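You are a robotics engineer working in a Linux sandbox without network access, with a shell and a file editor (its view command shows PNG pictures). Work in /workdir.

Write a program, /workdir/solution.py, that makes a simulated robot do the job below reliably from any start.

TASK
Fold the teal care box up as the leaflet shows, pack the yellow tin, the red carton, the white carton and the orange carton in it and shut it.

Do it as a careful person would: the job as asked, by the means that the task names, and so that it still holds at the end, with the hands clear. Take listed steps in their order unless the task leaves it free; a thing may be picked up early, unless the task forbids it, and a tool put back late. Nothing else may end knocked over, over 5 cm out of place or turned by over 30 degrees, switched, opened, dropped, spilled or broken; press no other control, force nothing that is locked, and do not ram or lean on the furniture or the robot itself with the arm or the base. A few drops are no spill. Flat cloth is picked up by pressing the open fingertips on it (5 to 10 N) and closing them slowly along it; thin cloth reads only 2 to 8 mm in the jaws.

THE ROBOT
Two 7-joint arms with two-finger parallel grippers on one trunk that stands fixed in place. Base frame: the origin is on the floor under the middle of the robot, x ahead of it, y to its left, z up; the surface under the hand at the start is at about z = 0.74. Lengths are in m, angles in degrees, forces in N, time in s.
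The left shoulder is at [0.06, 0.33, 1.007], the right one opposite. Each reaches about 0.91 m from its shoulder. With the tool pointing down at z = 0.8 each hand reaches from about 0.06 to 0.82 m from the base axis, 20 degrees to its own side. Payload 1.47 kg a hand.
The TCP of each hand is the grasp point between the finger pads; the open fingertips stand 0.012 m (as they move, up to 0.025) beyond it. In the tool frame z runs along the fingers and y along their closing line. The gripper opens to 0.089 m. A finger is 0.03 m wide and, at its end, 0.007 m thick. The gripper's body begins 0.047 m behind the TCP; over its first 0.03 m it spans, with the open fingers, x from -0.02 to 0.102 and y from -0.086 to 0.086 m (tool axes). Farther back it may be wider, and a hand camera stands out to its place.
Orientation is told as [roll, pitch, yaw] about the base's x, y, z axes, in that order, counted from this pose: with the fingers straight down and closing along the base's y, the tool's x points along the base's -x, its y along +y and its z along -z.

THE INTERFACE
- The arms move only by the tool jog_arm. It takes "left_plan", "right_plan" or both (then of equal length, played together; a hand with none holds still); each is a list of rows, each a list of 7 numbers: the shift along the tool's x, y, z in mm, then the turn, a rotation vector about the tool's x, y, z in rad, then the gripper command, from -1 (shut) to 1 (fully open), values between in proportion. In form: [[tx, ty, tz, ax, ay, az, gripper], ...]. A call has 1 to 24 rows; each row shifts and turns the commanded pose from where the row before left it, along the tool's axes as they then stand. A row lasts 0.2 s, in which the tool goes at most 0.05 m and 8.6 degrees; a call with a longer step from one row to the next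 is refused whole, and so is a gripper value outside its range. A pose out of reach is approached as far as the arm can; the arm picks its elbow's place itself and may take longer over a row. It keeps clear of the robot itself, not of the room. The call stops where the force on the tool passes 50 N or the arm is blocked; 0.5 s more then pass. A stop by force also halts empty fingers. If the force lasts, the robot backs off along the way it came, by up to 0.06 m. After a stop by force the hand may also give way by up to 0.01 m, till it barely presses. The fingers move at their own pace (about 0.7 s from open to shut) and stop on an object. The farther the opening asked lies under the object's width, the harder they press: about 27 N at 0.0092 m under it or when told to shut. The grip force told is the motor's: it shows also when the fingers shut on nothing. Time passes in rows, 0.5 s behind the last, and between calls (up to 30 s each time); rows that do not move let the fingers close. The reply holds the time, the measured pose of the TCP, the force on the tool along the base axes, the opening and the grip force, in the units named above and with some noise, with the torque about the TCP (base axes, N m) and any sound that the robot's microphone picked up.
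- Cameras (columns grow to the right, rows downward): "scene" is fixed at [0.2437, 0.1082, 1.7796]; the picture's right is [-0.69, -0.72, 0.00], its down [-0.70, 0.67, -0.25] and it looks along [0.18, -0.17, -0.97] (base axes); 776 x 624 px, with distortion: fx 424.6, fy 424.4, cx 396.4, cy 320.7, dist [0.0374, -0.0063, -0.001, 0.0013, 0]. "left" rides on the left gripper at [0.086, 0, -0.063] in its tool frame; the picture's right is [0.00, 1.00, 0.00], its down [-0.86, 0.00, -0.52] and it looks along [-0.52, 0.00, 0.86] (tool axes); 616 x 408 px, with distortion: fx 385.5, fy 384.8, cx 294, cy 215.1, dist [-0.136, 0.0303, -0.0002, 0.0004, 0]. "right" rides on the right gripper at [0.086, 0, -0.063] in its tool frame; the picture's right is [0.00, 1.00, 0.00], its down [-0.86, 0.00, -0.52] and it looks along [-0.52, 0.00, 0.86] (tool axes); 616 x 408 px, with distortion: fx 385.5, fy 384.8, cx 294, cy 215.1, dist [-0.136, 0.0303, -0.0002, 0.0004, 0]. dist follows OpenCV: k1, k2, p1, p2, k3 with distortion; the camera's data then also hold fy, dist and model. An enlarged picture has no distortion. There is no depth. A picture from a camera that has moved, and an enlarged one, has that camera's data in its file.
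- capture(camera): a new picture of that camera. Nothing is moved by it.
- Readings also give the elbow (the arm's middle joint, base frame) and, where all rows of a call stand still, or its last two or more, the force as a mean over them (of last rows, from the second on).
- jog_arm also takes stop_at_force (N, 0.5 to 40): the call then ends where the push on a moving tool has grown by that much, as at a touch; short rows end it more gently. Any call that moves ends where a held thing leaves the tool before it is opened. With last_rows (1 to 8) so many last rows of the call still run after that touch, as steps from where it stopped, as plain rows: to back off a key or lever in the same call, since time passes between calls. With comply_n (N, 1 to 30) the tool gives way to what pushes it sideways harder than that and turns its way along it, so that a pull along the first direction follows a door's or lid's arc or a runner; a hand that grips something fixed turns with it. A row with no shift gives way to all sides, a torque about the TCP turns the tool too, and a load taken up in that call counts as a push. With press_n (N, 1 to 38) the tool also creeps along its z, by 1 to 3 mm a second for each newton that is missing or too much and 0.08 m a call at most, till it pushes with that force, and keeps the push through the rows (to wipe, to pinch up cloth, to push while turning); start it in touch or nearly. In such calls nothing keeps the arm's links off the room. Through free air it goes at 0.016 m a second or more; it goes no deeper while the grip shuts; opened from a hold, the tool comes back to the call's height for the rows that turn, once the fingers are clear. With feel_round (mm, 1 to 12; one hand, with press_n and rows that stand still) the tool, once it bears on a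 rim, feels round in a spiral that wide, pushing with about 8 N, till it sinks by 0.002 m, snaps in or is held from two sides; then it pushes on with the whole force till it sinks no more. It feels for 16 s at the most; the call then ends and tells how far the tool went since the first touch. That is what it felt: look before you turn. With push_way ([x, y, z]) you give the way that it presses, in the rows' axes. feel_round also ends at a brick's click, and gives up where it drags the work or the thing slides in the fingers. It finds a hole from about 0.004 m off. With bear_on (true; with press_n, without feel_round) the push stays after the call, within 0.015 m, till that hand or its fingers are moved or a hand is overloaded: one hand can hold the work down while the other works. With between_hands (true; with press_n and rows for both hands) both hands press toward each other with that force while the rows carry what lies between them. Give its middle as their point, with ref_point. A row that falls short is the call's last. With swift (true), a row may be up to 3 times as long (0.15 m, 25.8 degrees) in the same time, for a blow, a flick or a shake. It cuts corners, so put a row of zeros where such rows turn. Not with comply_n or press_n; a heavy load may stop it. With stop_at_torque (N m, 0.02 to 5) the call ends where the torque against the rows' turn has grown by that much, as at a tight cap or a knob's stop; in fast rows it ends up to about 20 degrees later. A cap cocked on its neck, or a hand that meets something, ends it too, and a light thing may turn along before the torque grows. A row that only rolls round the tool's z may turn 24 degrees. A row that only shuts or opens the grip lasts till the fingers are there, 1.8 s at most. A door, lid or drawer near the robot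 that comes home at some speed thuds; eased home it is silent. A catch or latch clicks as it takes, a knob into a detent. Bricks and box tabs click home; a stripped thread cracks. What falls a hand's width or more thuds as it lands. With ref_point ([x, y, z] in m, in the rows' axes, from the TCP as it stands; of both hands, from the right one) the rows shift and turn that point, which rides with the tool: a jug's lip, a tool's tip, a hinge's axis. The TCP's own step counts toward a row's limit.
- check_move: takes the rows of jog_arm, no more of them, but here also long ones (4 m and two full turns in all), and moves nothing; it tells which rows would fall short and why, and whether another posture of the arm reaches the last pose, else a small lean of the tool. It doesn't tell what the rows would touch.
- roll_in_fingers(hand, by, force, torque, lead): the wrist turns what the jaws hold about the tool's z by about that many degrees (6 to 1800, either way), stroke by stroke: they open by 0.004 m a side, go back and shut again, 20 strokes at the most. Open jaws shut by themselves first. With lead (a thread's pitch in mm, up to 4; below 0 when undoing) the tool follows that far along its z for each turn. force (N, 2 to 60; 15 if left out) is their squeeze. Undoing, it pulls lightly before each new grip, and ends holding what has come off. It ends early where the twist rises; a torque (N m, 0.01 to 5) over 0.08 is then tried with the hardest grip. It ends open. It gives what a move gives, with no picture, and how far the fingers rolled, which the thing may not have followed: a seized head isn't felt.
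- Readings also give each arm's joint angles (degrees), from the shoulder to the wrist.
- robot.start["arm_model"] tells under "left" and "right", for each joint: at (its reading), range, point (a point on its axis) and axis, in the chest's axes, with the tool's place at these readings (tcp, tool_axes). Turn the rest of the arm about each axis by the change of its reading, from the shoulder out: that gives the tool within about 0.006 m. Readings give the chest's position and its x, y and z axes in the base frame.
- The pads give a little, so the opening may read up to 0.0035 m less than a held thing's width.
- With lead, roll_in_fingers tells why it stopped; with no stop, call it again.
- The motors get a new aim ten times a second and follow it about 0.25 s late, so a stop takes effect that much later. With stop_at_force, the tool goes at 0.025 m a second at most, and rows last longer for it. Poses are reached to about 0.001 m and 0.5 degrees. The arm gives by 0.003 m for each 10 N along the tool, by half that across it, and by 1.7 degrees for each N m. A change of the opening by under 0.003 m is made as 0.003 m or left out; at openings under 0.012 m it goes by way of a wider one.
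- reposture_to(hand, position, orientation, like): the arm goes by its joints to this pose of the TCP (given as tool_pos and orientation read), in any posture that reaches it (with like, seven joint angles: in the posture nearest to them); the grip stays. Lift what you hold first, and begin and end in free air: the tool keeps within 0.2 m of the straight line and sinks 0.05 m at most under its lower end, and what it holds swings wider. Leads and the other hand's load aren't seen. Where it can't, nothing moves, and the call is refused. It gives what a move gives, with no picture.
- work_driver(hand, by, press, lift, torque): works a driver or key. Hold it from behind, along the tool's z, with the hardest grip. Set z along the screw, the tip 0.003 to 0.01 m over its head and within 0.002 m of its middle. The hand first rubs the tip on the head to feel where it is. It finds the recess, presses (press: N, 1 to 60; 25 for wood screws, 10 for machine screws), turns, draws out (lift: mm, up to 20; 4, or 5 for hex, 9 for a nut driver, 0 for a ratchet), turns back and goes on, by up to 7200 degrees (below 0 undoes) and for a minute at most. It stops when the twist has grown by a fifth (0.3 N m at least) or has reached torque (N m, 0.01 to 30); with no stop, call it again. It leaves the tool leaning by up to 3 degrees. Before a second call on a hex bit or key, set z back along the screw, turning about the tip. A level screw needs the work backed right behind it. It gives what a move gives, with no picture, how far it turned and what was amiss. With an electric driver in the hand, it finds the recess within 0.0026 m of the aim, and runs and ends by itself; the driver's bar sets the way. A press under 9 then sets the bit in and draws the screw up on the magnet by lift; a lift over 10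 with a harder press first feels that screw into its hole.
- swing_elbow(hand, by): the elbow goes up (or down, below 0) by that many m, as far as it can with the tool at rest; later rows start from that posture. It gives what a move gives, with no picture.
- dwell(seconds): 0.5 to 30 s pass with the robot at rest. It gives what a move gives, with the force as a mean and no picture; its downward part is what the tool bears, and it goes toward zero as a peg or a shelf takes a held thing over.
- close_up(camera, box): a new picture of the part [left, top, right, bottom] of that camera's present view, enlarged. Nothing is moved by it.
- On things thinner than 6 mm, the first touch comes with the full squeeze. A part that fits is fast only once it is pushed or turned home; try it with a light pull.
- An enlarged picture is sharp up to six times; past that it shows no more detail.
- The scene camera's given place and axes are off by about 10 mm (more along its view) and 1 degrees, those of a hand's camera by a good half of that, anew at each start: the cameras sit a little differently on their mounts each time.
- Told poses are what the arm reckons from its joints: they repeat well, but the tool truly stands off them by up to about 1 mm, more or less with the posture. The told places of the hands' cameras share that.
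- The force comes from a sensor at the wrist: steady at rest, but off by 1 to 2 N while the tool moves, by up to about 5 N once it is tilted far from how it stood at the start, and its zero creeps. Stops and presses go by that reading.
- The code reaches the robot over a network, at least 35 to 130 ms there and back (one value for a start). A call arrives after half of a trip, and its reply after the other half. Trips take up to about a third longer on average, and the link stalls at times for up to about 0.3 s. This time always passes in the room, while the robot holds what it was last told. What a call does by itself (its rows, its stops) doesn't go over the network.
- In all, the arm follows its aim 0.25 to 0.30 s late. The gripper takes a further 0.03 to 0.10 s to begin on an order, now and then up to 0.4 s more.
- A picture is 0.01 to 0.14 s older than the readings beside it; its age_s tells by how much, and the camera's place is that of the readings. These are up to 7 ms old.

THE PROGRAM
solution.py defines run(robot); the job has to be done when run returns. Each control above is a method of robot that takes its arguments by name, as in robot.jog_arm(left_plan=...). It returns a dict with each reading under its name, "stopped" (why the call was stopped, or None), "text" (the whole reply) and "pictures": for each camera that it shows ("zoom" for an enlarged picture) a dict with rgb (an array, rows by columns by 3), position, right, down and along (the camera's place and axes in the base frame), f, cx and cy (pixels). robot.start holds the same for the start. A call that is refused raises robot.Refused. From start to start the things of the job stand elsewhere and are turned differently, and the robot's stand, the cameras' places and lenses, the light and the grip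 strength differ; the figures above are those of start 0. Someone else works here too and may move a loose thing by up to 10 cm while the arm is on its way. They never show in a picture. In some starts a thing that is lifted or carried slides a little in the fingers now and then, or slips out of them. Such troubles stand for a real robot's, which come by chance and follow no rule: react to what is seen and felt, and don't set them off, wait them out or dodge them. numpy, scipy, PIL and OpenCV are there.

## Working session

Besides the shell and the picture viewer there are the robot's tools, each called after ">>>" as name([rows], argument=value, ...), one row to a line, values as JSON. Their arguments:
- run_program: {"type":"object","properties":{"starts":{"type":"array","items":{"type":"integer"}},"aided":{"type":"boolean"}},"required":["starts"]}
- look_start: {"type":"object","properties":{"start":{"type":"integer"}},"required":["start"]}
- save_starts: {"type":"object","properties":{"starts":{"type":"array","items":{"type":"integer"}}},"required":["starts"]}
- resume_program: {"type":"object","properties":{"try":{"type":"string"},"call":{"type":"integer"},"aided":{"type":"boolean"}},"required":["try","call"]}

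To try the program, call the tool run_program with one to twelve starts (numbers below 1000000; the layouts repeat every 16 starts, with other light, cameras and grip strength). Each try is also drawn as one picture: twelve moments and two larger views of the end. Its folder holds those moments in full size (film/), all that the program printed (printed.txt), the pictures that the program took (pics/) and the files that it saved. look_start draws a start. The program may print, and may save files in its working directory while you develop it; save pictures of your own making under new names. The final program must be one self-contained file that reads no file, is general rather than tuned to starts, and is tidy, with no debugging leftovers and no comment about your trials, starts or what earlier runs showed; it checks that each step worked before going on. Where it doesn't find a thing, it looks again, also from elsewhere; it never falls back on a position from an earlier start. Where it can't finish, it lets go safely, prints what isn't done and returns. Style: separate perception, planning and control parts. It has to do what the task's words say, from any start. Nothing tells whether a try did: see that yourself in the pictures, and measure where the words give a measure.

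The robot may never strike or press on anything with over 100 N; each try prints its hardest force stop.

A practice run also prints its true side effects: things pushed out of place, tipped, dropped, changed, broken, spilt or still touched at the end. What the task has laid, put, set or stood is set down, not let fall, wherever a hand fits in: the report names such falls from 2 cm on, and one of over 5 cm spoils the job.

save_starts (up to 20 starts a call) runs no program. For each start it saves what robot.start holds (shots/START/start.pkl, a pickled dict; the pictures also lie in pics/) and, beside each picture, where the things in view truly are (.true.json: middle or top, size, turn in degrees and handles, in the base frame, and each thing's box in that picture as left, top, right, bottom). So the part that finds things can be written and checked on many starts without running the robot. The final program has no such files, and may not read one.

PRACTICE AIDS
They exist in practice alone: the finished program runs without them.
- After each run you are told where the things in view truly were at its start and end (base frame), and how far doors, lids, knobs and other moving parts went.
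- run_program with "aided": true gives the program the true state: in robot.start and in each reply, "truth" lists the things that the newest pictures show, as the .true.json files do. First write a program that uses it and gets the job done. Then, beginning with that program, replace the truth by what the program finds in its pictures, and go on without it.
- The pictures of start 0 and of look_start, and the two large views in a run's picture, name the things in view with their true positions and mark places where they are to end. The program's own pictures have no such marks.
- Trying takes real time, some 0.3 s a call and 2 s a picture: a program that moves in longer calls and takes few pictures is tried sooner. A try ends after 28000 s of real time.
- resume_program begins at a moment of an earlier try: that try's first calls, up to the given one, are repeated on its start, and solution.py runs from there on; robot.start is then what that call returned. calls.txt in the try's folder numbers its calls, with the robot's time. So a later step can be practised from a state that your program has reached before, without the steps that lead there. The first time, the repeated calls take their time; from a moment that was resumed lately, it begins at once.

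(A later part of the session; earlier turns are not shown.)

```bash
cd /workdir; cat src/c_control.py src/d_plan.py
```

```text
# ---------------------------------------------------------------------------------------------------------------
# Control
# ---------------------------------------------------------------------------------------------------------------

class Kinematics:
    """One arm's chain: places of its joints, inverse kinematics and how it gives under load."""

    JOINT_STIFFNESS = vec(1000, 1050, 850, 850, 800, 650, 650)   # N m / rad
    TOOL_GIVE = vec(0.15, 0.15, 0.3) / 1000   # m / N
    TOOL_TWIST = np.radians(1.7)   # rad / (N m)

    def __init__(self, start, hand):
        model = start["arm_model"][hand]
        chest, axes = np.array(start["chest position"]), np.array(start["chest axes"]).T
        self.zero = np.radians(model["at"])
        self.limits = np.radians(model["range"])
        self.points = np.array(model["point"]) @ axes.T + chest
        self.axes = np.array([unit(axes @ a) for a in model["axis"]])
        self.tcp = axes @ np.array(model["tcp"]) + chest
        self.tool = Rotation.from_matrix(axes @ np.array(model["tool_axes"]).T).as_matrix()
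        self.skew = [np.cross(np.eye(3), a) for a in self.axes]

    def forward(self, joints):
        """TCP, tool axes, a point on each joint's axis and the Jacobian."""
        rot, shift, points, axes = np.eye(3), np.zeros(3), [], []
        for angle, point, axis, skew in zip(joints - self.zero, self.points, self.axes, self.skew):
            step = np.eye(3) + np.sin(angle) * skew + (1 - np.cos(angle)) * skew @ skew
            points.append(rot @ point + shift)
            axes.append(rot @ axis)
            shift = shift + rot @ (point - step @ point)
            rot = rot @ step
        tcp, points, axes = rot @ self.tcp + shift, np.array(points), np.array(axes)
        return tcp, rot @ self.tool, points, np.vstack([np.cross(axes, tcp - points).T, axes.T])

    def inverse(self, pose, seed, steps=40):
        """The joint angles for a pose, near the seed, and the distance that is left."""
        joints, weights = np.array(seed, float), vec(1, 1, 1, 0.3, 0.3, 0.3)
        for _ in range(steps):
            tcp, axes, _, jacobian = self.forward(joints)
            error = np.r_[pose.position - tcp, rotvec(pose.axes @ axes.T)] * weights
            miss = np.linalg.norm(error)
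            if miss < 5e-4:
                break
            jacobian = jacobian * weights[:, None]
            joints += jacobian.T @ np.linalg.solve(jacobian @ jacobian.T + 3e-4 * np.eye(6), error * min(1, 0.1 / miss))
            joints = np.clip(joints, *self.limits.T)
        return joints, miss

    def aim(self, pose, joints):
        """What to ask of the springy arm so that it stands in the pose while exerting the pose's force."""
        if pose.force is None:
            return pose
        jacobian = self.forward(self.inverse(pose, joints, 6)[0])[3]
        wrench = np.r_[pose.force, np.cross(pose.point - pose.position, pose.force)]
        give = jacobian @ (jacobian.T @ wrench / self.JOINT_STIFFNESS)
        give += np.r_[pose.axes @ (pose.force @ pose.axes * self.TOOL_GIVE), wrench[3:] * self.TOOL_TWIST]
        return Pose(pose.position + give[:3], Rotation.from_rotvec(give[3:]).as_matrix() @ pose.axes, pose.opening)


class Arms:
    """Moves both hands through poses in the base frame and keeps the newest readings."""

    ROWS_PER_CALL = 24
    HOME_JOINTS = vec(20, 10, 0, 95, 0, 70, 0)

    def __init__(self, robot):
        self.robot = robot
        self.state = dict(robot.start)
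        self.chain = {hand: Kinematics(robot.start, hand) for hand in HANDS}
        self.aims = {hand: self.pose(hand) for hand in HANDS}
        self.loads = {}
        self.clicks = 0

    def call(self, name, **arguments):
        reply = getattr(self.robot, name)(**arguments)
        self.state.update(reply)
        self.clicks += str(reply.get("heard", "")).count("click")
        return reply

    def pose(self, hand):
        axes = Rotation.from_euler("xyz", self.state[hand + "_orientation"], degrees=True).as_matrix() @ TOOL_DOWN
        return Pose(np.array(self.state[hand + "_tool_pos"]), axes, self.opening(hand))

    def opening(self, hand):
        return float(np.clip(self.state[hand + "_gripper_width"] * 1000, 0, FULL_OPEN))

    def force(self, hand):
        """The force on the tool."""
        return np.array(self.state[hand + "_ft_force"])

    def joints(self, hand):
        return np.radians(self.state[hand + "_joint angles"])

    def reaches(self, hand, pose, spare=0.01):
        """Tells if the arm gets to a pose with some length to spare."""
        chain = self.chain[hand]
        further = pose._replace(position=pose.position + unit(pose.position - chain.points[1]) * spare)
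        return chain.inverse(further, np.radians(self.HOME_JOINTS), 80)[1] < 1e-3

    def reposture(self, hand, pose):
        """Goes to a pose in free air, into the elbow-up posture that leaves the wrist most room to turn."""
        chain = self.chain[hand]
        found = [chain.inverse(pose, np.radians(self.HOME_JOINTS + vec(0, 0, 0, 0, 0, 0, roll)))
                 for roll in (-110, 0, 110)]
        like = min(found, key=lambda f: 1000 * f[1] + np.abs(f[0][[2, 4, 6]]).sum())[0]
        angles = Rotation.from_matrix(pose.axes @ TOOL_DOWN).as_euler("xyz", degrees=True)
        self.call("reposture_to", hand=hand, position=pose.position.tolist(), orientation=angles.tolist(),
                  like=np.degrees(like).tolist())
        self.aims[hand] = pose._replace(opening=self.aims[hand].opening, force=None)

    def follow(self, paths, step=45.0, rest=0, carrying=False, **options):
        """Plays lists of poses, one list for each hand named, at most `step` mm a row.

        Tells if it ended early, by a touch that was asked for or because the thing carried left the fingers.
        Card that springs out from between the fingers stops a call too; then the path is taken up again.
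        """
        plans, stops = self._rows(paths, step / 1000, rest), 0
        self.loads.update(dict.fromkeys(paths))
        while any(plans.values()):
            part = {hand + "_plan": self._relative(hand, plan[:self.ROWS_PER_CALL]) for hand, plan in plans.items()}
            reply = self.call("jog_arm", **part, **options)
            why = reply["stopped"] or ""
            if any("out of reach" in key for key in reply):
                self._settle(paths)
                raise Trouble("a pose was out of the arm's reach")
            if not why:
                plans = {hand: plan[self.ROWS_PER_CALL:] for hand, plan in plans.items()}
                continue
            self._settle(HANDS)
            lost, stops = "left the tool" in why, stops + 1
            if stops > 8 or not lost and "stop_at_force" not in options:
                raise Trouble("the arm met something: " + why)
            for hand, load in list(self.loads.items()):
                if load:
                    self.move(hand, load, step=8)
            if carrying or not lost:
                return True
            row = int(re.search(r"row (\d+)", why).group(1))
            plans = {hand: plan[min(row, len(plan) - 1):] for hand, plan in plans.items()}
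            lead = self._rows({hand: plan[:1] for hand, plan in plans.items()}, min(step, 12) / 1000, 0)
            plans = {hand: lead[hand] + plan[1:] for hand, plan in plans.items()}
        self.loads.update({hand: path[-1] for hand, path in paths.items() if path[-1].force is not None})
        return False

    def _settle(self, hands):
        """After a stop the robot takes the measured pose for the commanded one."""
        for hand in hands:
            self.aims[hand] = self.pose(hand)._replace(opening=self.aims[hand].opening)

    def move(self, hand, *poses, **options):
        return self.follow({hand: poses}, **options)

    def steer(self, hand, poses, most=0.01):
        """Goes through poses one by one, each time making up for what the arm gave under its load at the last."""
        for pose in poses:
            give = self.aims[hand].position - self.pose(hand).position
            give *= min(1.0, most / max(np.linalg.norm(give), 1e-9))
            self.move(hand, Pose(pose.position + give, pose.axes, pose.opening), step=10)

    def feel(self, hand, pose, force=3.0, step=4.0):
        """Goes slowly towards a pose and tells if the hand touched something on the way."""
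        return self.move(hand, pose, step=step, stop_at_force=force)

    def _rows(self, paths, step, rest):
        count = max(len(path) for path in paths.values())
        last = {hand: self.aims[hand] for hand in paths}
        plans = {hand: [] for hand in paths}
        for index in range(count):
            goals = {hand: self.chain[hand].aim(path[min(index, len(path) - 1)], self.joints(hand))
                     for hand, path in paths.items()}
            turns = {hand: rotvec(last[hand].axes.T @ goals[hand].axes) for hand in paths}
            rows = int(np.ceil(max(1e-3, *(np.linalg.norm(goals[h].position - last[h].position) / step for h in paths),
                                   *(np.linalg.norm(t) / np.radians(8.4) for t in turns.values()))))
            for hand, goal in goals.items():
                begin = last[hand]
                plans[hand] += [Pose(begin.position + (goal.position - begin.position) * part,
                                     begin.axes @ Rotation.from_rotvec(turns[hand] * part).as_matrix(), goal.opening)
                                for part in np.arange(1, rows + 1) / rows]
            last = goals
        return {hand: plan + plan[-1:] * rest for hand, plan in plans.items()}

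    def _relative(self, hand, poses):
        rows = []
        for pose in poses:
            last = self.aims[hand]
            rows.append([*(last.axes.T @ (pose.position - last.position) * 1000).tolist(),
                         *rotvec(last.axes.T @ pose.axes).tolist(),
                         float(np.clip(2 * pose.opening / FULL_OPEN - 1, -1, 1))])
            self.aims[hand] = pose
        return rows


# ---------------------------------------------------------------------------------------------------------------
# Planning: paths of the fingers in the box's frame
# ---------------------------------------------------------------------------------------------------------------

class Fingers:
    """One way of holding the hand, and the fingertip that does the work.

    With `finger` (the side that it is on) the working point is the lower edge of that finger's pad; without, it is
    the middle between the tips.
    """

    HALF_WIDTH = 15.0
    PROFILE = [(0.0, 0.0), (4.0, 0.0), (7.0, 3.0), (13.0, 10.0)]   # (behind the pad, above the tip)

    def __init__(self, along, camera_side, opening=0.0, finger=None):
        self.along, self.camera_side, self.opening, self.finger = along, camera_side, opening, finger
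        wide, across, _ = tool_axes(along, camera_side).T
        backs = [across, -across] if finger is None else [across * np.sign(across @ finger)]
        self.offset = along * fingertip_reach(opening) + np.mean(backs, axis=0) * opening / 2
        self.corners = np.array([wide * w + back * b - along * h for w in (-self.HALF_WIDTH, self.HALF_WIDTH)
                                 for back in backs for b, h in self.PROFILE])

    def opened(self, opening):
        return Fingers(self.along, self.camera_side, opening, self.finger)

    def extent(self, way):
        """How far the fingertip stands out from its working point in a direction."""
        return (self.corners @ way).max()

    def at(self, box, point, force=None):
        return Pose(box.world(point - self.offset), tool_axes(box.axes @ self.along, box.axes @ self.camera_side),
                    self.opening, None if force is None else box.axes @ force, box.world(point))

    def point(self, box, pose):
        return box.local(pose.position) + self.offset


class Fold:
    """A panel on its crease: `out` is the way that it lies unfolded, `up` the way that it stands at 90 degrees."""

    def __init__(self, crease, out, up, width, moment):
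        self.crease, self.out, self.up, self.width = crease, out, up, width
        self.moment = moment   # N mm: what the crease resists with

    def radial(self, angle):
        return self.out * cosd(angle) + self.up * sind(angle)

    def onwards(self, angle):
        return self.radial(angle + 90)

    def outside(self, gap, height):
        """A point beyond the free edge of the panel as it lies flat, at a height over the table."""
        return self.crease + self.out * (self.width + gap) + UP * (height - HALF_CARD)

    def contact(self, fingers, angle, overlap):
        """Where the fingertip is when it reaches that far past the free edge and just touches the panel."""
        onwards = self.onwards(angle)
        if fingers.along @ onwards < 0 and fingers.along @ self.out < 0 and angle < 90:
            side = unit(self.onwards(0) - fingers.along * (fingers.along @ self.onwards(0)))
            edge = self.crease + self.radial(angle) * self.width - onwards * HALF_CARD
            return edge + fingers.along * overlap - side * fingers.extent(side)
        return self.face(fingers, angle, self.width - overlap)

    def face(self, fingers, angle, radius):
        """Where the fingertip is when it touches the panel's outer face."""
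        onwards = self.onwards(angle)
        return self.crease + self.radial(angle) * radius - onwards * (HALF_CARD + fingers.extent(onwards))

    def push(self, angle, radius):
        return self.onwards(angle) * self.moment / radius

    def prising(self, box, fingers, contact, angle, grip):
        """From a touch on the flat panel's edge: press on that edge, and take it up along its arc by friction."""
        hinge = contact - self.out * self.width
        path = [fingers.at(box, contact, -self.out * grip)]
        for a in np.linspace(0, angle, 9)[1:]:
            bent = min(1.0, a / 20)
            path.append(fingers.at(box, hinge + self.radial(a) * self.width,
                                   -self.radial(a) * grip + self.push(a, self.width) * bent))
        return path

    def folding(self, box, fingers, first, last, overlap, grip=0.0):
        """Takes the panel along its arc, the fingertip first under its edge and then on its outer face."""
        return [fingers.at(box, self.contact(fingers, a, overlap),
                           self.push(a, self.width - overlap) * min(1.0, (a - first) / 25)
                           - self.radial(a) * grip * max(0.0, 1 - a / 60))
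                for a in arc(first, last)]

    def angle_at(self, fingers, point):
        """The panel's angle when its outer face lies against the fingertip."""
        arms = point + fingers.corners - self.crease
        reach, height = arms @ self.out, arms @ self.up
        return (np.degrees(np.arctan2(height, reach) + np.arcsin(HALF_CARD / np.hypot(reach, height)))).max()


def arc(first, last, step=9.0):
    return np.linspace(first, last, int(np.ceil(abs(last - first) / step)) + 1)


def flat_fold(x, y, out, width, moment=190.0):
    return Fold(vec(x, y, HALF_CARD), out, UP, width, moment)


def outer_pad(fold, camera_side, lean=3.5):
    """The open gripper with its outer finger's pad towards a panel's edge; the lean keeps the other finger clear."""
    return Fingers(leaning(fold.out, lean), camera_side, FULL_OPEN, fold.out)


# ---------------------------------------------------------------------------------------------------------------
# Planning: views, grasps and places
# ---------------------------------------------------------------------------------------------------------------

CAMERA_OFFSET, CAMERA_TILT = vec(0.086, 0, -0.063), 31.2


def gaze(eye, way, camera_side):
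    """The pose that puts the hand's camera at `eye`, looking that way."""
    axes = tool_axes(way, camera_side) @ turn(Y, CAMERA_TILT)
    return Pose(eye - axes @ CAMERA_OFFSET, axes, FULL_OPEN)


def overhead(point, height=0.36):
    return gaze(vec(np.clip(point[0], 0.4, 0.68), point[1], TABLE_LEVEL + height), -UP, X)


def survey_views(hand):
    """Views of a hand's half of the table. The first four differ enough in direction to calibrate the camera."""
    out = OUTWARDS[hand]
    return [gaze(X * x + out * y + UP * z, leaning(side, back), side) for x, y, z, side, back in (
        (0.52, 0.36, 1.22, X, 0), (0.6, 0.17, 1.13, X, 31), (0.5, 0.28, 1.13, out, 21), (0.57, 0.4, 1.19, out, 0),
        (0.66, 0.2, 1.24, X, 0), (0.42, 0.18, 1.22, X, 0), (0.5, 0.55, 1.22, X, 0))]


def work_place(table, blank):
    """Where the box is folded: square to the table's edge, its near side and wing sticking out over it."""
    return BoxFrame((min(table.edge + 0.118, 0.565), -0.095 * blank.side), 0 if blank.side > 0 else 180)


def between(first, last, part):
    return BoxFrame(first.origin + (last.origin - first.origin) * part, first.yaw + wrap(last.yaw - first.yaw) * part)


def in_the_way(points, blank, target, margin=0.0):
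    """Tells for points on the table if a thing there would hinder the dragging or the folding."""
    def inside(box, low, high):
        local = box.local(points)[:, :2]
        return ((local + margin > low) & (local - margin < high)).all(axis=1)

    swept = [inside(between(blank, target, part), (-195, -235), (195, 372)) for part in np.linspace(0, 1, 6)]
    return inside(target, (-400, -280), (245, 405)) | np.any(swept, axis=0)


def parking_spot(table, hand, near, others, blocked):
    """The nearest spot on a hand's side where a thing is out of the way and easy to take again."""
    x, y = np.meshgrid(np.arange(0.3, 0.7, 0.01), np.arange(0.2, 0.66, 0.01))
    spots = np.outer(x, X) + np.outer(y, OUTWARDS[hand]) + UP * TABLE_LEVEL
    gaps = np.min([np.linalg.norm((spots - other)[:, :2], axis=1) for other in others], axis=0) * 1000
    lack = (np.maximum(0, 115 - gaps) + np.maximum(0, 80 - table.room(spots)) + np.maximum(0, 150 - table.clearance(spots)))
    cost = np.linalg.norm(spots - near, axis=1) * 1000 + 30 * lack
    cost[blocked(spots) | (table.room(spots) < 50) | (gaps < 85)] = np.inf
    if np.isinf(cost.min()):
        raise Trouble("found no room on the table to put a thing aside")
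    return spots[np.argmin(cost)]


class Grasp:
    """A way to take an item: the fingers, across its width or its length, and the turn of the hand from the item's."""

    TIP_HEIGHT, PLAY, SQUEEZE = 6.0, 26.0, 12.0
    # Points on the outside of the hand: (towards the camera, along the closing line, above the fingertips).
    HULL = np.array([(110, -25, 60), (110, 25, 60), (110, 0, 110), (-30, 0, 60), (-50, 0, 150), (60, -45, 60), (60, 45, 60),
                     (-20, -80, 62), (20, -80, 62), (-20, 80, 62), (20, 80, 62), (0, -55, 150), (0, 55, 150)], float)

    def __init__(self, item, twist, lean):
        self.item, self.twist, self.lean = item, twist, lean
        self.lengthwise = twist % 180 == 90 and item.length > item.width
        self.width = item.length if self.lengthwise else item.width
        self.opening = min(FULL_OPEN, self.width + self.PLAY)

    @property
    def plain(self):
        return self.lean == 0 and not self.lengthwise

    def pose(self, place, rise=0.0, opening=None):
        """The hand's pose with the item at a place, or so many mm over it; the fingers squeeze unless told otherwise."""
        side = turn(UP, place.yaw + self.twist) @ X
        fingers = Fingers(leaning(side, self.lean), side, self.width)
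        point = GROUND.local(place.origin) + UP * (self.TIP_HEIGHT + fingers.extent(-UP) + rise)
        return fingers.at(GROUND, point)._replace(opening=self.width - self.SQUEEZE if opening is None else opening)

    def outside(self, place):
        """Points on the open fingers and on the hand's body, in the base frame."""
        pose = self.pose(place)
        fingers = [(x, y * (self.opening / 2 + back), 0) for x in (-15, 0, 15) for y in (-1, 1) for back in (0, 13)]
        points = (np.r_[fingers, self.HULL] * vec(1, 1, -1) + UP * fingertip_reach(self.width)) / 1000
        return pose.position + points @ pose.axes.T


def grasps(item, place, hand, crowding):
    """The ways to take an item, the best first. `crowding` tells how badly points on the hand are placed."""
    easiest = np.degrees(np.arctan2(OUTWARDS[hand][1], 2.0))
    rated = []
    for twist in range(0, 360, 90 if item.length > item.width else 30):
        strain = abs(wrap(place.yaw + twist - easiest))
        for lean in (0, 12, -12, 24, -24) * int(strain < 105):
            grasp = Grasp(item, twist, lean)
            rated.append((strain / 90 + abs(lean) / 6 + 3 * grasp.lengthwise + crowding(grasp.outside(place)), grasp))
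    return [grasp for _, grasp in sorted(rated, key=lambda entry: entry[0])]


def slot(item, column, row):
    """An item's place on the tray's floor (box's frame), with room for a finger on either side of it."""
    offset = 36.0 if item is TIN else min(33.0, 52 - item.width / 2)
    return vec(column * 45.0, 1.65 + row * offset, 2 * HALF_CARD)


def way_in(start):
    """Points (box's frame, height of the item's underside) that lead low round the raised lid and over the tray's wall."""
    if start[1] > 100:
        return [vec(145, np.clip(start[1], 150, 400), 30), vec(145, 150, 40), vec(125, 90, 62)]
    return [vec(np.clip(start[0], -160, 160), np.clip(start[1], -140, 140), 62)]
```

```bash
cd /workdir; cat src/e_moves.py src/f_fold.py
```

```text
# ---------------------------------------------------------------------------------------------------------------
# The job: moves and looks that all of its steps use
# ---------------------------------------------------------------------------------------------------------------

class Worker:
    """The arms and eyes, and what is known of the table, the box and the items."""

    def __init__(self, robot):
        self.arms = Arms(robot)
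        self.eyes = Eyes(self.arms)
        self.table = self.box = self.anchor = None
        self.places = {}

    @property
    def lid_hand(self):
        return "left" if self.box.side > 0 else "right"

    @property
    def front_hand(self):
        return "right" if self.box.side > 0 else "left"

    def own_side(self, hand):
        return Y if hand == self.lid_hand else -Y

    def tip_height(self, pose):
        """The height (mm) of the lower fingertip over the table."""
        return (GROUND.local(pose.position)[2] + pose.axes[2, 2] * fingertip_reach(pose.opening)
                - abs(pose.axes[2, 1]) * pose.opening / 2)

    def raised(self, pose, height):
        """The pose, unloaded, with the fingertips at least at that height."""
        rise = max(0.0, height - self.tip_height(pose))
        return Pose(pose.position + UP * rise / 1000, pose.axes, pose.opening)

    def leaving(self, hand, height):
        """Takes the load off the hand, and only then lifts it."""
        here, path = self.arms.aims[hand], []
        if self.arms.loads.get(hand):
            here = self.arms.pose(hand)._replace(opening=here.opening)
            path = [here, here, self.raised(here, self.tip_height(here) + 4)]
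        return path + [self.raised(here, height)] * 2 * int(self.tip_height(here) < height - 5)

    def route(self, hand, pose, height=75.0):
        """Up, across and down to a pose."""
        return self.leaving(hand, height) + [self.raised(pose, height)] * int(self.tip_height(pose) < height - 5) + [pose]

    def travel(self, hand, pose, height=75.0):
        return self.arms.move(hand, *self.route(hand, pose, height))

    def tip(self, hand, fingers):
        return fingers.point(self.box, self.arms.pose(hand))

    def resistance(self, hand, way):
        """How hard the hand pushes in a direction of the box's frame."""
        return -self.arms.force(hand) @ self.box.axes @ way

    def holder(self, hand, lean=22.0, camera_side=X):
        return Fingers(leaning(self.own_side(hand), lean), camera_side)

    def hold(self, hand, x, y, press, lean=22.0, camera_side=X, height=75.0):
        """Holds the card down on the table, leaning to the hand's own side to leave room for the other."""
        fingers = self.holder(hand, lean, camera_side)
        spot = vec(x, y, 2 * HALF_CARD + fingers.extent(-UP) - 0.6)
        self.travel(hand, fingers.at(self.box, spot + UP * 4), height)
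        self.arms.move(hand, fingers.at(self.box, spot), fingers.at(self.box, spot, -UP * press), step=6)
        if self.resistance(hand, -UP) < press / 2:
            raise Trouble("found nothing to hold down")
        self.anchor = hand, self.arms.pose(hand).position

    def track(self):
        """The hand that holds the card goes along where the card slides, and so tells how far that was."""
        hand, before = self.anchor
        self.anchor = hand, self.arms.pose(hand).position
        self.box = BoxFrame(self.box.origin + 1.25 * (self.anchor[1] - before), self.box.yaw)

    def look(self, views, height=130.0):
        """Takes the hands named to their views and gives their pictures."""
        self.arms.follow({hand: self.route(hand, pose, height) for hand, pose in views.items()}, rest=1)
        return self.eyes.take(views)

    def above(self, y, height=0.32):
        return overhead(self.box.world(Y * y), height)

    def find_box(self, shape, views, height=130.0):
        """Finds the box anew from these views, or failing that from higher up and to either side."""
        for shift in (vec(0, 0, 0), vec(0.05, 0, 0.1), vec(-0.05, 0, 0.12)):
            pictures = self.look({hand: pose._replace(position=pose.position + shift) for hand, pose in views.items()}, height)
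            if self.spot_box(shape, pictures):
                return pictures
        raise Trouble("lost sight of the box")

    def spot_box(self, shape, pictures):
        place = locate(pictures, shape, self.box, turn_range=90)
        if place:
            self.box = BoxFrame(*place)
            if self.anchor:
                self.anchor = self.anchor[0], self.arms.pose(self.anchor[0]).position
        return place is not None


# ---------------------------------------------------------------------------------------------------------------
# The job: folding
# ---------------------------------------------------------------------------------------------------------------

class Folder(Worker):
    def drag(self, target):
        """Slides the flat blank towards a place, with a fingertip on its floor and one on its lid."""
        box, arms = self.box, self.arms
        spots = {}
        for hand, y in ((self.front_hand, -30), (self.lid_hand, 200)):
            backed = (x for x in (-30, 0, 30, 60) if box.world(vec(x, y, 0))[0] > self.table.edge + 0.04)
            spots[hand] = vec(next(backed, 80), y, 3.4)
        fingers = {hand: self.holder(hand, 15) for hand in HANDS}
        arms.follow({hand: [fingers[hand].at(box, spots[hand] + UP * up) for up in (80, 4)] for hand in HANDS})
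        arms.follow({hand: [fingers[hand].at(box, spots[hand], -UP * press) for press in (0, 14)] for hand in HANDS}, step=6)
        frames = [between(box, target, part) for part in np.linspace(0, 1, 7)]
        paths = {hand: [] for hand in HANDS}
        for before, frame in zip(frames, frames[1:]):
            for hand, spot in spots.items():
                step = spot - frame.local(before.world(spot))
                way = step / max(np.linalg.norm(step), 0.7)
                paths[hand].append(fingers[hand].at(frame, spot + way * 2, -UP * 14 + way * 6))
        arms.follow(paths, step=8)
        arms.follow({hand: self.leaving(hand, 60) for hand in HANDS})
        self.box = target

    def meet_edge(self, hand, fold, fingers, grip):
        """Slides the fingertip over the table up to a flat panel's edge and presses on it. Tells where that is."""
        box, arms = self.box, self.arms
        self.travel(hand, fingers.at(box, fold.outside(6, 4)))
        arms.move(hand, fingers.at(box, fold.outside(6, -0.5), -UP * 3), step=6)
        height = self.tip(hand, fingers)[2]
        for gap in (0, -3, -6):
            arms.move(hand, fingers.at(box, fold.outside(gap, height), -UP * 2 - fold.out * grip), step=5)
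            if self.resistance(hand, -fold.out) > grip / 2:
                return self.tip(hand, fingers)
        raise Trouble("did not meet the panel's edge")

    def prise(self, hand, fold, fingers, angle, grip):
        """Lifts a panel that lies flat on the table far enough for it to keep a bend."""
        contact = self.meet_edge(hand, fold, fingers, grip)
        self.arms.move(hand, *fold.prising(self.box, fingers, contact, angle, grip))
        if self.resistance(hand, -fold.radial(angle - 20)) < 3.0:
            raise Trouble("the edge slipped off the finger")

    def stand_up(self, hand, fold, camera_side):
        """Takes a flat panel a little past upright with the outer finger's pad."""
        box, arms = self.box, self.arms
        pad = outer_pad(fold, camera_side)
        if box.world(fold.outside(-14, 0))[0] < self.table.edge:
            scoop = outer_pad(fold, camera_side, 12)
            self.travel(hand, scoop.at(box, fold.outside(8, -8)))
            path = fold.folding(box, scoop, 0, 99, 12, 6)
        else:
            self.prise(hand, fold, pad, 45, 14)
            path = [pad.at(box, fold.outside(6, 36)), pad.at(box, fold.outside(6, 4)), *fold.folding(box, pad, 18, 99, 11, 6)]
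        arms.move(hand, *path)
        clear = fold.crease + fold.out * fold.width * 0.9 + UP * (fold.width + 8)
        arms.move(hand, pad.at(box, clear - UP * 14), pad.at(box, clear))
        self.track()

    def press_over(self, hand, fold, camera_side, press):
        """Presses a half-raised panel right over with shut fingers, so that it springs back to upright."""
        box, arms = self.box, self.arms
        fingers, radius = Fingers(-UP, camera_side), fold.width - 10
        clear = fold.crease + fold.out * (fold.width * 0.9 + 4) + UP * (fold.width + 8)
        arms.move(hand, *[fingers.at(box, clear)] * 3, fingers.at(box, clear - UP * 36),
                  *[fingers.at(box, fold.face(fingers, angle, radius),
                               fold.onwards(angle) * np.interp(angle, [130, 152], [fold.moment / radius, press * 0.7]))
                    for angle in arc(90, 164, 12)])
        arms.move(hand, fingers.at(box, fold.face(fingers, 173, radius), fold.onwards(168) * press), step=4)
        arms.move(hand, *[fingers.at(box, fold.face(fingers, angle, radius + more))
                          for angle, more in ((165, 0), (150, 0), (130, 2), (110, 4), (90, 7), (75, 24))])
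        self.track()

    def fold_sides(self):
        hand = self.front_hand
        self.hold(self.lid_hand, 0, 38, 30, 25, Y)
        for x in (1, -1):
            fold = flat_fold(x * SIDE_CREASE, -10, x * X, SIDE_WIDTH)
            self.stand_up(hand, fold, -Y)
            self.press_over(hand, fold, -Y, 18)
        self.find_box(FLAT_ENDS, {hand: self.above(-110)})

    def fold_ear(self, hand, x, y):
        """Sweeps an ear round with the inner finger; a back ear is also pinched flat against the side."""
        box, arms = self.box, self.arms
        fold = Fold(vec(x * SIDE_CREASE, y * EAR_CREASE, 20), y * Y, -x * X, 59, 60)
        along = leaning(y * Y, 28 if x > 0 < y else 12)

        def sweeping(angle, radius, outside):
            fingers = Fingers(turn(Y, x * np.interp(angle, [45, 135], [3, 0])) @ along, y * Y, 0.0, -x * X)
            point = fold.face(fingers, angle, radius) + UP * np.interp(angle, [30, 90], [-7, 0])
            return fingers.opened(max(0.0, outside - x * point[0])).at(box, point)

        path = [sweeping(angle, np.interp(angle, [30, 90, 160], [54, 44, 33]), np.interp(angle, [130, 160], [120, 108]))
                for angle in arc(-62, 160 if y > 0 else 152, 15)]
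        arms.move(hand, *self.route(hand, path[0], 80), *path[1:])
        if y < 0:
            arms.move(hand, *[sweeping(angle, 36, 120) for angle in (135, 115, 95, 75, 60)])
        else:
            fingers, middle = Fingers(along, y * Y), vec(x * 100, y * 46, 22)
            arms.move(hand, fingers.at(box, middle), rest=2)
            arms.move(hand, *[fingers.opened(34).at(box, middle)] * 3, *[sweeping(angle, 30, 120) for angle in (135, 115, 95, 70)])
        self.track()

    def fold_ears(self):
        front, lid = self.front_hand, self.lid_hand
        for x in (-1, 1):
            self.fold_ear(front, x, -1)
        self.hold(front, 0, -38, 25, 25, -Y)
        self.find_box(FLAT_ENDS, {lid: self.above(150)})
        for x in (-1, 1):
            self.fold_ear(lid, x, 1)
        self.find_box(FLAT_ENDS, {lid: self.above(150)})
        self.hold(lid, 0, 55, 28, 28, Y, 80)
        self.find_box(FLAT_ENDS, {front: self.above(-110)})

    def crease_roll(self):
        """Bends the inner wall over while the front wall still lies on the table, which softens its creases."""
        box, arms, hand = self.box, self.arms, self.front_hand
        inner = flat_fold(0, -136, -Y, 52.7, 220)
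        pad = outer_pad(inner, X)
        self.prise(hand, inner, pad, 58, 11)
        arms.move(hand, pad.at(box, self.tip(hand, pad) - Y * 35), pad.at(box, inner.outside(8, 10)))
        path = []
        for angle in arc(20, 132):
            fingers = Fingers(leaning(-Y, np.interp(angle, [60, 140], [3.5, -10])), X,
                              np.interp(angle, [60, 120], [FULL_OPEN, 50]), -Y)
            point = inner.contact(fingers, angle, np.interp(angle, [50, 90], [7, 13]))
            path.append(fingers.at(box, point, inner.push(angle, 45) * min(1.0, (angle - 20) / 25)
                                   - inner.radial(angle) * np.interp(angle, [20, 60, 90], [7, 4, 0])))
        arms.move(hand, *path)
        arms.move(hand, fingers.at(box, vec(0, -125, 45)), fingers.at(box, vec(0, -150, 55)), pad.at(box, vec(0, -185, 55)))
        self.track()

    def raise_front(self):
        """Lifts the front wall with the outer finger's pad, from under the knee that the creased roll makes."""
        box, arms, hand = self.box, self.arms, self.front_hand
        wall = flat_fold(0, -END_CREASE, -Y, 57, 220)
        fingers = Fingers(leaning(-Y, 30), X, FULL_OPEN, -Y)
        arms.move(hand, fingers.at(box, vec(0, -185, 30)), fingers.at(box, vec(0, -160, 3)))
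        arms.move(hand, fingers.at(box, vec(0, -149, 0.5)), fingers.at(box, vec(0, -137, 0.5), Y * 5), step=6)
        path = [fingers.at(box, wall.contact(fingers, angle, np.interp(angle, [5, 60], [5, 15])),
                           wall.push(angle, 50) * min(1.0, angle / 25) - wall.radial(angle) * np.interp(angle, [5, 50], [5, 0]))
                for angle in arc(10, 78)]
        arms.move(hand, *path)
        self.track()

    def roll_inner(self):
        """With one pad behind the front wall, the other finger rolls the inner wall down and pinches it home."""
        box, arms, hand = self.box, self.arms, self.front_hand

        def astride(lean, opening, y, z):
            return Fingers(leaning(-Y, lean), X, opening, -Y).at(box, vec(0, y, z))

        arms.steer(hand, [astride(*place) for place in (
            (57, 85, -86, 42), (57, 48, -86, 41), (45, 50, -86.5, 38), (36, 51, -87, 35), (29, 51, -87, 31),
            (22, 50, -86.5, 26), (14, 46, -85.5, 19), (5, 40, -85, 12), (-4, 33, -83, 9))], 0.005)
        self.track()
        box = self.box
        for _ in range(5):
            width = arms.opening(hand)
            arms.move(hand, astride(-6, width + 3, -82, 9), rest=1)
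            arms.move(hand, astride(-6, max(10, width - 7), -79.5, 9)._replace(opening=0.0), rest=1)
            for lean in (-2, 2, 6):
                arms.move(hand, astride(lean, arms.opening(hand), -83.2 - min(0, lean) * 0.6, 9)._replace(opening=0.0), rest=1)
                if arms.opening(hand) < 12:
                    return
        raise Trouble("the inner wall stuck")

    def seat_tabs(self):
        """Pushes the pinched roll down and then presses on its top, till its tabs are in their slots."""
        box, arms, hand = self.box, self.arms, self.front_hand
        fingers = Fingers(-UP, X)
        arms.move(hand, fingers.at(box, vec(0, -78.2, 6), -UP * 12), step=4, rest=1)
        here = self.tip(hand, fingers)
        arms.move(hand, fingers.at(box, here), fingers.opened(36).at(box, here), rest=2)
        arms.move(hand, fingers.opened(36).at(box, vec(0, -78.2, 68)), fingers.at(box, vec(0, -77, 68)), rest=2)
        arms.move(hand, fingers.at(box, vec(0, -77, 54.5)), fingers.at(box, vec(0, -77, 54.2), -UP * 20), step=4, rest=1)
        arms.move(hand, fingers.at(box, vec(0, -77, 75)))

    def fold_front(self):
        self.crease_roll()
        self.raise_front()
        self.roll_inner()
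        self.seat_tabs()

    def raise_back(self):
        """Folds the back wall up by tipping the tray against it while the lid is held flat."""
        hand = self.front_hand
        self.find_box(FLAT_LID, {self.lid_hand: self.above(200), hand: self.above(-110)})
        box, arms = self.box, self.arms
        self.hold(self.lid_hand, 0, 215, 28, 22, Y)
        tray, fingers = flat_fold(0, END_CREASE, -Y, 2 * END_CREASE + HALF_CARD), Fingers(leaning(-Y, 45), X)

        def pushing(angle, gap, force=0.0):
            way = tray.radial(angle)
            point = tray.crease + way * (tray.width + gap + fingers.extent(-way)) + tray.onwards(angle) * 36
            return fingers.at(box, point, -way * force if force else None)

        self.travel(hand, pushing(0, 10))
        arms.move(hand, pushing(0, 0), pushing(0, 0, 8), step=6)
        arms.move(hand, *[pushing(angle, 0, 8) for angle in arc(0, 88, 6)])
        arms.move(hand, *[pushing(angle, 0, 4) for angle in arc(82, 45, 8)], pushing(35, 2), pushing(35, 20),
                  fingers.at(box, vec(0, -70, 190)), self.holder(hand, 28).at(box, vec(0, 70, 180)),
                  self.holder(hand, 28).at(box, vec(0, 145, 60)))
        self.track()
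        self.hold(hand, 0, 158, 30, 28, X, 0)

    def fold_lid_edges(self):
        """Folds the wings upright. The flap stays half folded: its spring is what will keep the lid shut."""
        hand = self.lid_hand
        self.find_box(FLAT_LID, {hand: self.above(290)})
        for x in (1, -1):
            fold = flat_fold(x * WING_CREASE, 212, x * X, WING_WIDTH, 170)
            self.stand_up(hand, fold, Y)
            self.press_over(hand, fold, Y, 10)
        self.stand_up(hand, flat_fold(0, FLAP_CREASE, Y, FLAP_WIDTH, 200), X)
        self.look({hand: self.above(290)})

    def lower_tray(self):
        """Tips the tray back onto the table, one hand on its floor and the other letting the lid rise."""
        box, arms = self.box, self.arms
        self.hold(self.lid_hand, 0, 220, 8, 12, X)
        tray, lid = flat_fold(0, END_CREASE, -Y, 2 * END_CREASE), flat_fold(0, END_CREASE, Y, 204)
        pusher = self.holder(self.front_hand, 12)
        lowering = [pusher.at(box, tray.crease + tray.radial(angle) * 100 + tray.onwards(angle) * 5)
                    for angle in arc(48, 0, 6)]
        arms.move(self.front_hand, *self.leaving(self.front_hand, 100), lowering[0])
        rising = [Fingers(leaning(Y, 12 - angle), X).at(box, lid.crease + lid.radial(angle) * 138 + lid.onwards(angle) * 4)
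                  for angle in np.maximum(0, arc(-6, 42, 6))]
        arms.follow({self.front_hand: lowering, self.lid_hand: rising})
        arms.follow({self.front_hand: [self.raised(lowering[-1], 80)],
                     self.lid_hand: [Fingers(-UP, X).at(box, vec(0, 180, 175))]})
        self.anchor = None

    def swing_lid(self, lid, pusher):
        """With the tray held by its front wall, takes the back wall upright and the lid over till it is nearly shut."""
        box, arms = self.box, self.arms
        fingers = self.holder(self.front_hand, 50)
        spot = vec(0, -70, 53.7 + fingers.extent(-UP))
        self.travel(self.front_hand, fingers.at(box, spot + UP * 5))
        arms.move(self.front_hand, fingers.at(box, spot), fingers.at(box, spot, -UP * 15), step=6)
        both = flat_fold(0, END_CREASE, Y, 204)
        arms.move(self.lid_hand, Fingers(leaning(Y, 20), X).at(box, vec(0, 345, 170)), pusher.at(box, vec(0, 345, 50)),
                  pusher.at(box, both.contact(pusher, 10, 15)))
        arms.move(self.lid_hand, *[pusher.at(box, both.contact(pusher, angle, 18)) for angle in arc(12, 90, 8)],
                  *[pusher.at(box, lid.face(pusher, angle, np.interp(angle, [95, 130], [130, 90]))) for angle in arc(95, 143, 8)])

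    def shut_lid(self):
        """One hand bends the flap in behind the front wall while the other backs the box and presses the lid home."""
        box, arms, front, back = self.box, self.arms, self.front_hand, self.lid_hand
        lid = Fold(vec(0, END_CREASE, 52.5), Y, UP, LID_LENGTH, 170)
        pusher, tucker, presser = self.holder(back, 45), self.holder(front, 52), self.holder(front, 35)

        def tucking(angle, bend, force=0.0):
            flap = Fold(lid.crease + lid.radial(angle) * LID_LENGTH, lid.radial(angle), lid.onwards(angle), FLAP_WIDTH, 200)
            return tucker.at(box, flap.face(tucker, bend, 30), flap.onwards(bend) * force)

        def hook(lean, z, gap=0.0, force=0.0):
            return Fingers(leaning(Y, lean), X, 70, Y).at(box, vec(0, 83.1 + gap, z), -Y * force if force else None)

        self.swing_lid(lid, pusher)
        arms.move(front, *self.leaving(front, 62), tucker.at(box, vec(0, -125, 66)), tucker.at(box, vec(0, -125, 105)))
        arms.move(back, *[pusher.at(box, lid.face(pusher, angle, 90), lid.push(angle, 90)) for angle in arc(146, 154, 4)])
        arms.move(front, tucking(150, 35))
        arms.move(front, tucking(154, 45), tucking(157, 57, 1), step=5)
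        arms.move(back, pusher.at(box, lid.face(pusher, 150, 90)), pusher.at(box, vec(0, 45, 115)),
                  *[hook(32, 85, 10)] * 2, hook(32, 46, 10))
        arms.move(back, hook(32, 46), step=5)
        bends = arc(62, 100, 6)
        arms.follow({front: [tucking(157, bend, (bend - 50) / 10) for bend in bends],
                     back: [hook(32, 46, 0, (bend - 50) / 10) for bend in bends]}, step=8, rest=1)
        arms.follow({front: [tucking(angle, 100, 5) for angle in (160, 163, 166)],
                     back: [hook(lean, z, 0, 5) for lean, z in ((29, 44), (26, 42), (23, 39))]}, step=5)
        here = self.tip(front, tucker)
        arms.follow({front: [tucker.at(box, here - Y * 6)], back: [hook(21, 36, 0, 2)]}, step=3)
        arms.follow({front: [tucker.at(box, here - Y * 16)], back: [hook(20, 34)]}, step=3)
        arms.move(back, hook(18, 31), step=3)
        arms.move(front, tucker.at(box, vec(0, -90, 85)), presser.at(box, vec(0, -62, 80)))
        arms.move(front, presser.at(box, vec(0, -62, 57)), presser.at(box, vec(0, -62, 55), -UP * 10), step=6)
        arms.move(back, hook(18, 36, 6), hook(18, 120, 30))
        for z in (58, 62, 120):
            arms.move(front, presser.at(box, vec(0, -62, z)), step=12)
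```

```bash
cd /workdir; cat src/g_pack.py src/h_job.py; cat dev/build.py; cat dev/all.py dev/x16.py; ls dev runs | head -120
```

```text
# ---------------------------------------------------------------------------------------------------------------
# The job: handling the items
# ---------------------------------------------------------------------------------------------------------------

class Packer(Worker):
    LIFT = 30.0

    def hand_for(self, item):
        return "left" if item.name in self.left_items else "right"

    def other(self, hand):
        return HANDS[1 - HANDS.index(hand)]

    def watch(self, hand):
        """A view of the tray from a hand's own side, clear of the other hand's work."""
        eye = vec(0, 330, 370) if hand == self.lid_hand else vec(0, -290, 340)
        return gaze(self.box.world(eye), self.box.axes @ (UP * 25 - eye), OUTWARDS[hand])

    def crowding(self, item, points):
        """How badly points on a hand come up against the other items, the box or what else stands on the table."""
        heights = GROUND.local(points)[:, 2]
        cost = np.maximum(0, 25 - self.table.clearance(points) - heights / 5).sum() / 10
        for other in ITEMS:
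            if other is not item:
                place = self.places[other.name]
                local = (points - place.origin) @ turn(UP, place.yaw) * 1000
                cost += 4 * (np.abs(local) < (other.length / 2 + 3, other.width / 2 + 3, other.height)).all(axis=1).sum()
        if self.formed:
            x, y, z = self.box.local(points).T
            cost += 4 * ((np.abs(x) < 110) & (y > -90) & (y < 310) & (z < np.interp(y, [90, 220], [58, 145]))).sum()
        return cost

    def best_grasp(self, item):
        hand, place = self.hand_for(item), self.places[item.name]
        for grasp in grasps(item, place, hand, lambda points: self.crowding(item, points)):
            if all(self.arms.reaches(hand, grasp.pose(place, rise)) for rise in (0, 110)):
                return grasp
        raise Trouble("the %s is out of reach" % item.name)

    def seek(self, item):
        """Looks for an item from over where it was last seen, and then from all over that side of the table."""
        hand, last = self.hand_for(item), self.places[item.name]
        for view in (overhead(last.origin, 0.4), *survey_views(hand)):
            place = locate(self.look({hand: view}, 190), item.shape, last, 0.4)
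            if place:
                self.places[item.name] = place
                return
        raise Trouble("lost sight of the %s" % item.name)

    def holds(self, hand, grasp):
        return abs(self.arms.opening(hand) - grasp.width + 1) < 5

    def take(self, item):
        """Grips an item after a look from just over it. Gives the grasp."""
        hand, arms = self.hand_for(item), self.arms
        for _ in range(6):
            grasp, before = self.best_grasp(item), self.places[item.name]
            place = locate(self.look({hand: grasp.pose(before, 110, FULL_OPEN)}, 190 if self.formed else 110), item.shape, before)
            if place is None:
                self.seek(item)
                continue
            swing = wrap(place.yaw - before.yaw, item.shape.period)
            place = self.places[item.name] = Place(place.origin, before.yaw + swing)
            if np.linalg.norm(place.origin - before.origin) > 0.02 or abs(swing) > 15:
                continue
            arms.move(hand, grasp.pose(place, 60, grasp.opening), grasp.pose(place, 22, grasp.opening))
            if not arms.feel(hand, grasp.pose(place, 0, grasp.opening), 5, 5):
                arms.move(hand, grasp.pose(place), rest=1)
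                if self.holds(hand, grasp):
                    return grasp
                arms.move(hand, grasp.pose(place, 0, grasp.opening), rest=1)
        raise Trouble("could not get hold of the %s" % item.name)

    def carry(self, hand, grasp, poses):
        """Tells if the item is still in the fingers at the end."""
        self.arms.move(hand, *poses, step=30, rest=1, carrying=True)
        return self.holds(hand, grasp)

    def release(self, hand, opening, height):
        """Opens the fingers where they are and lifts them."""
        here = self.arms.pose(hand)._replace(opening=opening)
        self.arms.move(hand, here, rest=1)
        self.arms.move(hand, self.raised(here, height))

    def set_aside(self, item, grasp):
        """Carries an item, low over the table, to where it is out of the way and easy to take."""
        hand, place = self.hand_for(item), self.places[item.name]
        others = [other.origin for name, other in self.places.items() if name != item.name]
        target = self.box if self.formed else work_place(self.table, self.box)
        spot = Place(parking_spot(self.table, hand, place.origin, others, lambda points: in_the_way(points, self.box, target, 25)),
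                     place.yaw)
        if self.carry(hand, grasp, [grasp.pose(place, self.LIFT), grasp.pose(spot, self.LIFT), grasp.pose(spot, 12)]):
            self.arms.feel(hand, grasp.pose(spot, -1), 4, 5)
        self.places[item.name] = Place(vec(*self.arms.pose(hand).position[:2], TABLE_LEVEL), place.yaw)
        self.release(hand, grasp.opening, 60)
        self.seek(item)

    def put_in(self, item, grasp, point):
        """Carries an item into the tray and sets it down at a point of the floor."""
        hand, arms, place = self.hand_for(item), self.arms, self.places[item.name]
        yaw = (90.0 * OUTWARDS[hand][1] if item is TIN else 0.0) - grasp.twist

        def at(spot, offset=0.0):
            return grasp.pose(Place(self.box.world(spot) - offset, yaw + wrap(self.box.yaw, 180)))

        over = vec(point[0], point[1], 62)
        held = self.carry(hand, grasp, [grasp.pose(place, self.LIFT), *map(at, way_in(self.box.local(place.origin))), at(over)])
        if held:
            self.find_box(TRAY, {self.other(hand): self.watch(self.other(hand))})
            self.eyes.take([hand])
            held = self.carry(hand, grasp, [at(over)])
        if held:
            arms.feel(hand, at(point - UP), 4, 5)
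        self.places[item.name] = Place(vec(*arms.pose(hand).position[:2], TABLE_LEVEL), yaw)
        self.release(hand, grasp.width + 7, 75)

    def pack(self):
        self.formed = True
        self.find_box(TRAY, {hand: self.watch(hand) for hand in HANDS}, 190)
        for hand, column in ((self.lid_hand, -1), (self.front_hand, 1)):
            for item, row in zip([item for item in ITEMS if self.hand_for(item) == hand], (-1, 1)):
                grasp = self.take(item)
                while not grasp.plain:
                    self.set_aside(item, grasp)
                    grasp = self.take(item)
                self.put_in(item, grasp, slot(item, column, row))
            self.travel(hand, self.watch(hand), 190)
        self.find_box(TRAY, {self.front_hand: self.above(0, 0.3)})


# ---------------------------------------------------------------------------------------------------------------
# The job: its steps in their order
# ---------------------------------------------------------------------------------------------------------------

class Job(Folder, Packer):
    def survey(self):
        """Looks over the table till the blank and all the items are found."""
        arms, views = self.arms, {hand: survey_views(hand) for hand in HANDS}
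        arms.follow({hand: [arms.pose(hand)._replace(position=X * min(0.42, arms.pose(hand).position[0]) + OUTWARDS[hand] * 0.3 + UP * 1.13)]
                     for hand in HANDS})
        for hand in HANDS:
            arms.reposture(hand, views[hand][0])
        shots, blank = [], None
        for count, poses in enumerate(zip(*views.values()), 1):
            arms.follow({hand: [pose] for hand, pose in zip(HANDS, poses)}, rest=1)
            shots += self.eyes.shoot(HANDS)
            if count < 4:
                continue
            pictures = self.eyes.develop(shots)
            blank = blank or self.eyes.learn(pictures)
            self.places = {item.name: locate(pictures, item.shape, Place(vec(0.58, 0, TABLE_LEVEL), 0.0), 0.7) for item in ITEMS}
            if blank and all(self.places.values()):
                break
        else:
            missing = [name for name, place in (("teal box", blank), *self.places.items()) if not place]
            raise Trouble("did not find the " + " or the ".join(missing))
        self.box = BoxFrame(*blank)
        self.table = Table(pictures, [(BLANK, blank)] + [(item.shape, self.places[item.name]) for item in ITEMS])
        self.left_items = sorted(self.places, key=lambda name: -self.places[name].origin[1])[:2]
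        self.formed = False

    def make_room(self):
        """Puts aside the items that lie where the blank or the hands have to go."""
        for item in ITEMS:
            for _ in range(4):
                if not in_the_way(self.places[item.name].origin[None], self.box, work_place(self.table, self.box))[0]:
                    break
                self.set_aside(item, self.take(item))
            else:
                raise Trouble("could not put the %s aside" % item.name)

    def straighten(self):
        """Drags the blank to the place where it is folded."""
        for _ in range(8):
            self.make_room()
            middle = self.box.world(Y * 70)
            self.find_box(BLANK, {hand: overhead(middle + OUTWARDS[hand] * 0.16, 0.37) for hand in HANDS})
            target = work_place(self.table, self.box)
            errors = target.local(self.box.world([vec(0, -30, 0), vec(0, 200, 0)])) - [vec(0, -30, 0), vec(0, 200, 0)]
            if (np.abs(errors) < (5, 15, 1)).all():
                return
            self.drag(target)
        raise Trouble("could not slide the blank to the table's edge")

    def shut(self):
        self.shut_lid()
        self.look({hand: self.watch(hand) for hand in HANDS}, 190)

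    def steps(self):
        return [("find the things", self.survey), ("lay the blank straight", self.straighten),
                ("fold the sides up", self.fold_sides), ("fold the ears in", self.fold_ears),
                ("fold the front wall", self.fold_front), ("fold the back wall", self.raise_back),
                ("fold the lid's wings and flap", self.fold_lid_edges), ("stand the tray on the table", self.lower_tray),
                ("pack the box", self.pack), ("shut the box", self.shut)]
#!/usr/bin/env python3
# build.py final | build.py experiment.py [run_prefix checkpoint [run_prefix2 call]]
import sys,glob,base64,pickle
s=''.join(open(f).read() for f in sorted(glob.glob('/workdir/src/*.py')))
def find(run,name): return glob.glob(f'/workdir/runs/{run}*/**/{name}',recursive=True)[0]
if sys.argv[1]!='final':
    ck=None
    if len(sys.argv)>2:
        f=find(sys.argv[2],f'ck_{sys.argv[3]}.pkl'); n,j=pickle.load(open(f,'rb'))
        if len(sys.argv)>4:
            n=int(sys.argv[5]); e=[e for e in pickle.load(open(find(sys.argv[4],'log.pkl'),'rb')) if e[0]<=n][-1]
            arms=j[2]['arms'][2]; arms['aims']=e[2]; arms['state'].update(e[3])
        ck=base64.b64encode(__import__('zlib').compress(pickle.dumps((n,j)))).decode(); print(f,'call',n)
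    s+=open('/workdir/dev/harness.py').read()+f'\nCK={ck!r}\n'+open('/workdir/dev/'+sys.argv[1]).read()
compile(s,'solution.py','exec'); open('/workdir/solution.py','w').write(s)
def experiment(job): steps(job)
def experiment(job):
    a=job.arms
    def show(r): say(r['time'],r['right_joint angles'],r['right_tool_pos'],r['right_ft_force'],r['stopped'])
    z=[0,0,0,0,0,0,-1]
    show(a.robot.jog_arm(right_plan=[z],left_plan=[z]))
    for k in range(3):
        ax=a.aims['right'].axes; d=(ax.T@vec(-3.3,-1.6,0)).tolist()
        r=a.robot.check_move(right_plan=[d+z[3:]]); say(r['text'][:300])
        show(a.robot.jog_arm(right_plan=[d+z[3:]],left_plan=[z]))
    # where is the body in the way
    a.follow({h:[Fingers(-UP,X).at(GROUND,vec(450,s*300,200))] for h,s in(('left',1),('right',-1))})
    def probe(hand,pose):
        here=a.aims[hand]; up=pose._replace(position=pose.position+UP*.07); rows=a._relative(hand,[up,pose]); a.aims[hand]=here
        t=a.robot.check_move(**{hand+'_plan':rows})['text']; m=re.findall(r'short by ([0-9.]+)',t)
        return m[-1] if m else ('ok' if 'short' not in t else t[:80])
    for bx in(.35,.37,.39):
      for by in(-.095,-.06,-.03):
        B=BoxFrame((bx,by),0); o=f'{bx} {by}'
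        for lean in (-3,10):
          o+=f' | lean{lean}'
          for hand,y in(('right',-1),('left',1)):
            o+=' ear '+probe(hand,Fingers(turn(Y,lean)@leaning(y*Y,12),y*Y).at(B,vec(-160,y*100,13)))
        for hand,f,cs in(('right',flat_fold(-SIDE_CREASE,-10,-X,SIDE_WIDTH),-Y),('left',flat_fold(-WING_CREASE,212,-X,WING_WIDTH),Y)):
            o+=' | scoop '+probe(hand,outer_pad(f,cs,12).at(B,f.outside(8,-8)))+' down '+probe(hand,Fingers(-UP,cs).at(B,f.outside(9,12)))
        say(o)
dev:
all.py
build.py
data.py
e1.py
e2.py
e3.py
e4.py
fitk.py
geo.py
harness.py
kin.py
l
lib0.py
mont.py
ortho.py
outline.py
rdlog.py
reach.py
t1.py
t2.py
true_poses.npy
x1.py
x10.py
x11.py
x12.py
x13.py
x14.py
x15.py
x16.py
x2.py
x3.py
x4.py
x5.py
x6.py
x7.py
x8.py
x9.py

runs:
002_start3
003_start3
004_start3
005_start3
006_start3
007_start3
008_start3
009_start3
010_start3
011_start3
012_start3
013_start3
014_start3
015_start3
016_start3
017_start3
018_start3
019_start3
020_start3
021_start3
022_start3
023_start3
024_start3
025_start3
026_start3
027_start3
028_start3
029_start3
030_start3
031_start3
032_start3
033_start3
034_start3
035_start3
036_start3
037_start3
038_start3
039_start3
040_start3
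041_start3
042_start3
043_start3
044_start3
045_start3
046_start3
047_start3
048_start3
049_start3
050_start3
051_start3
052_start3
053_start3
054_start3
055_start3
056_start3
057_start3
058_start3
059_start16
059_start17
059_start18
059_start19
059_start20
059_start21
059_start22
059_start23
060_start16
060_start19
060_start24
060_start25
061_start16
```

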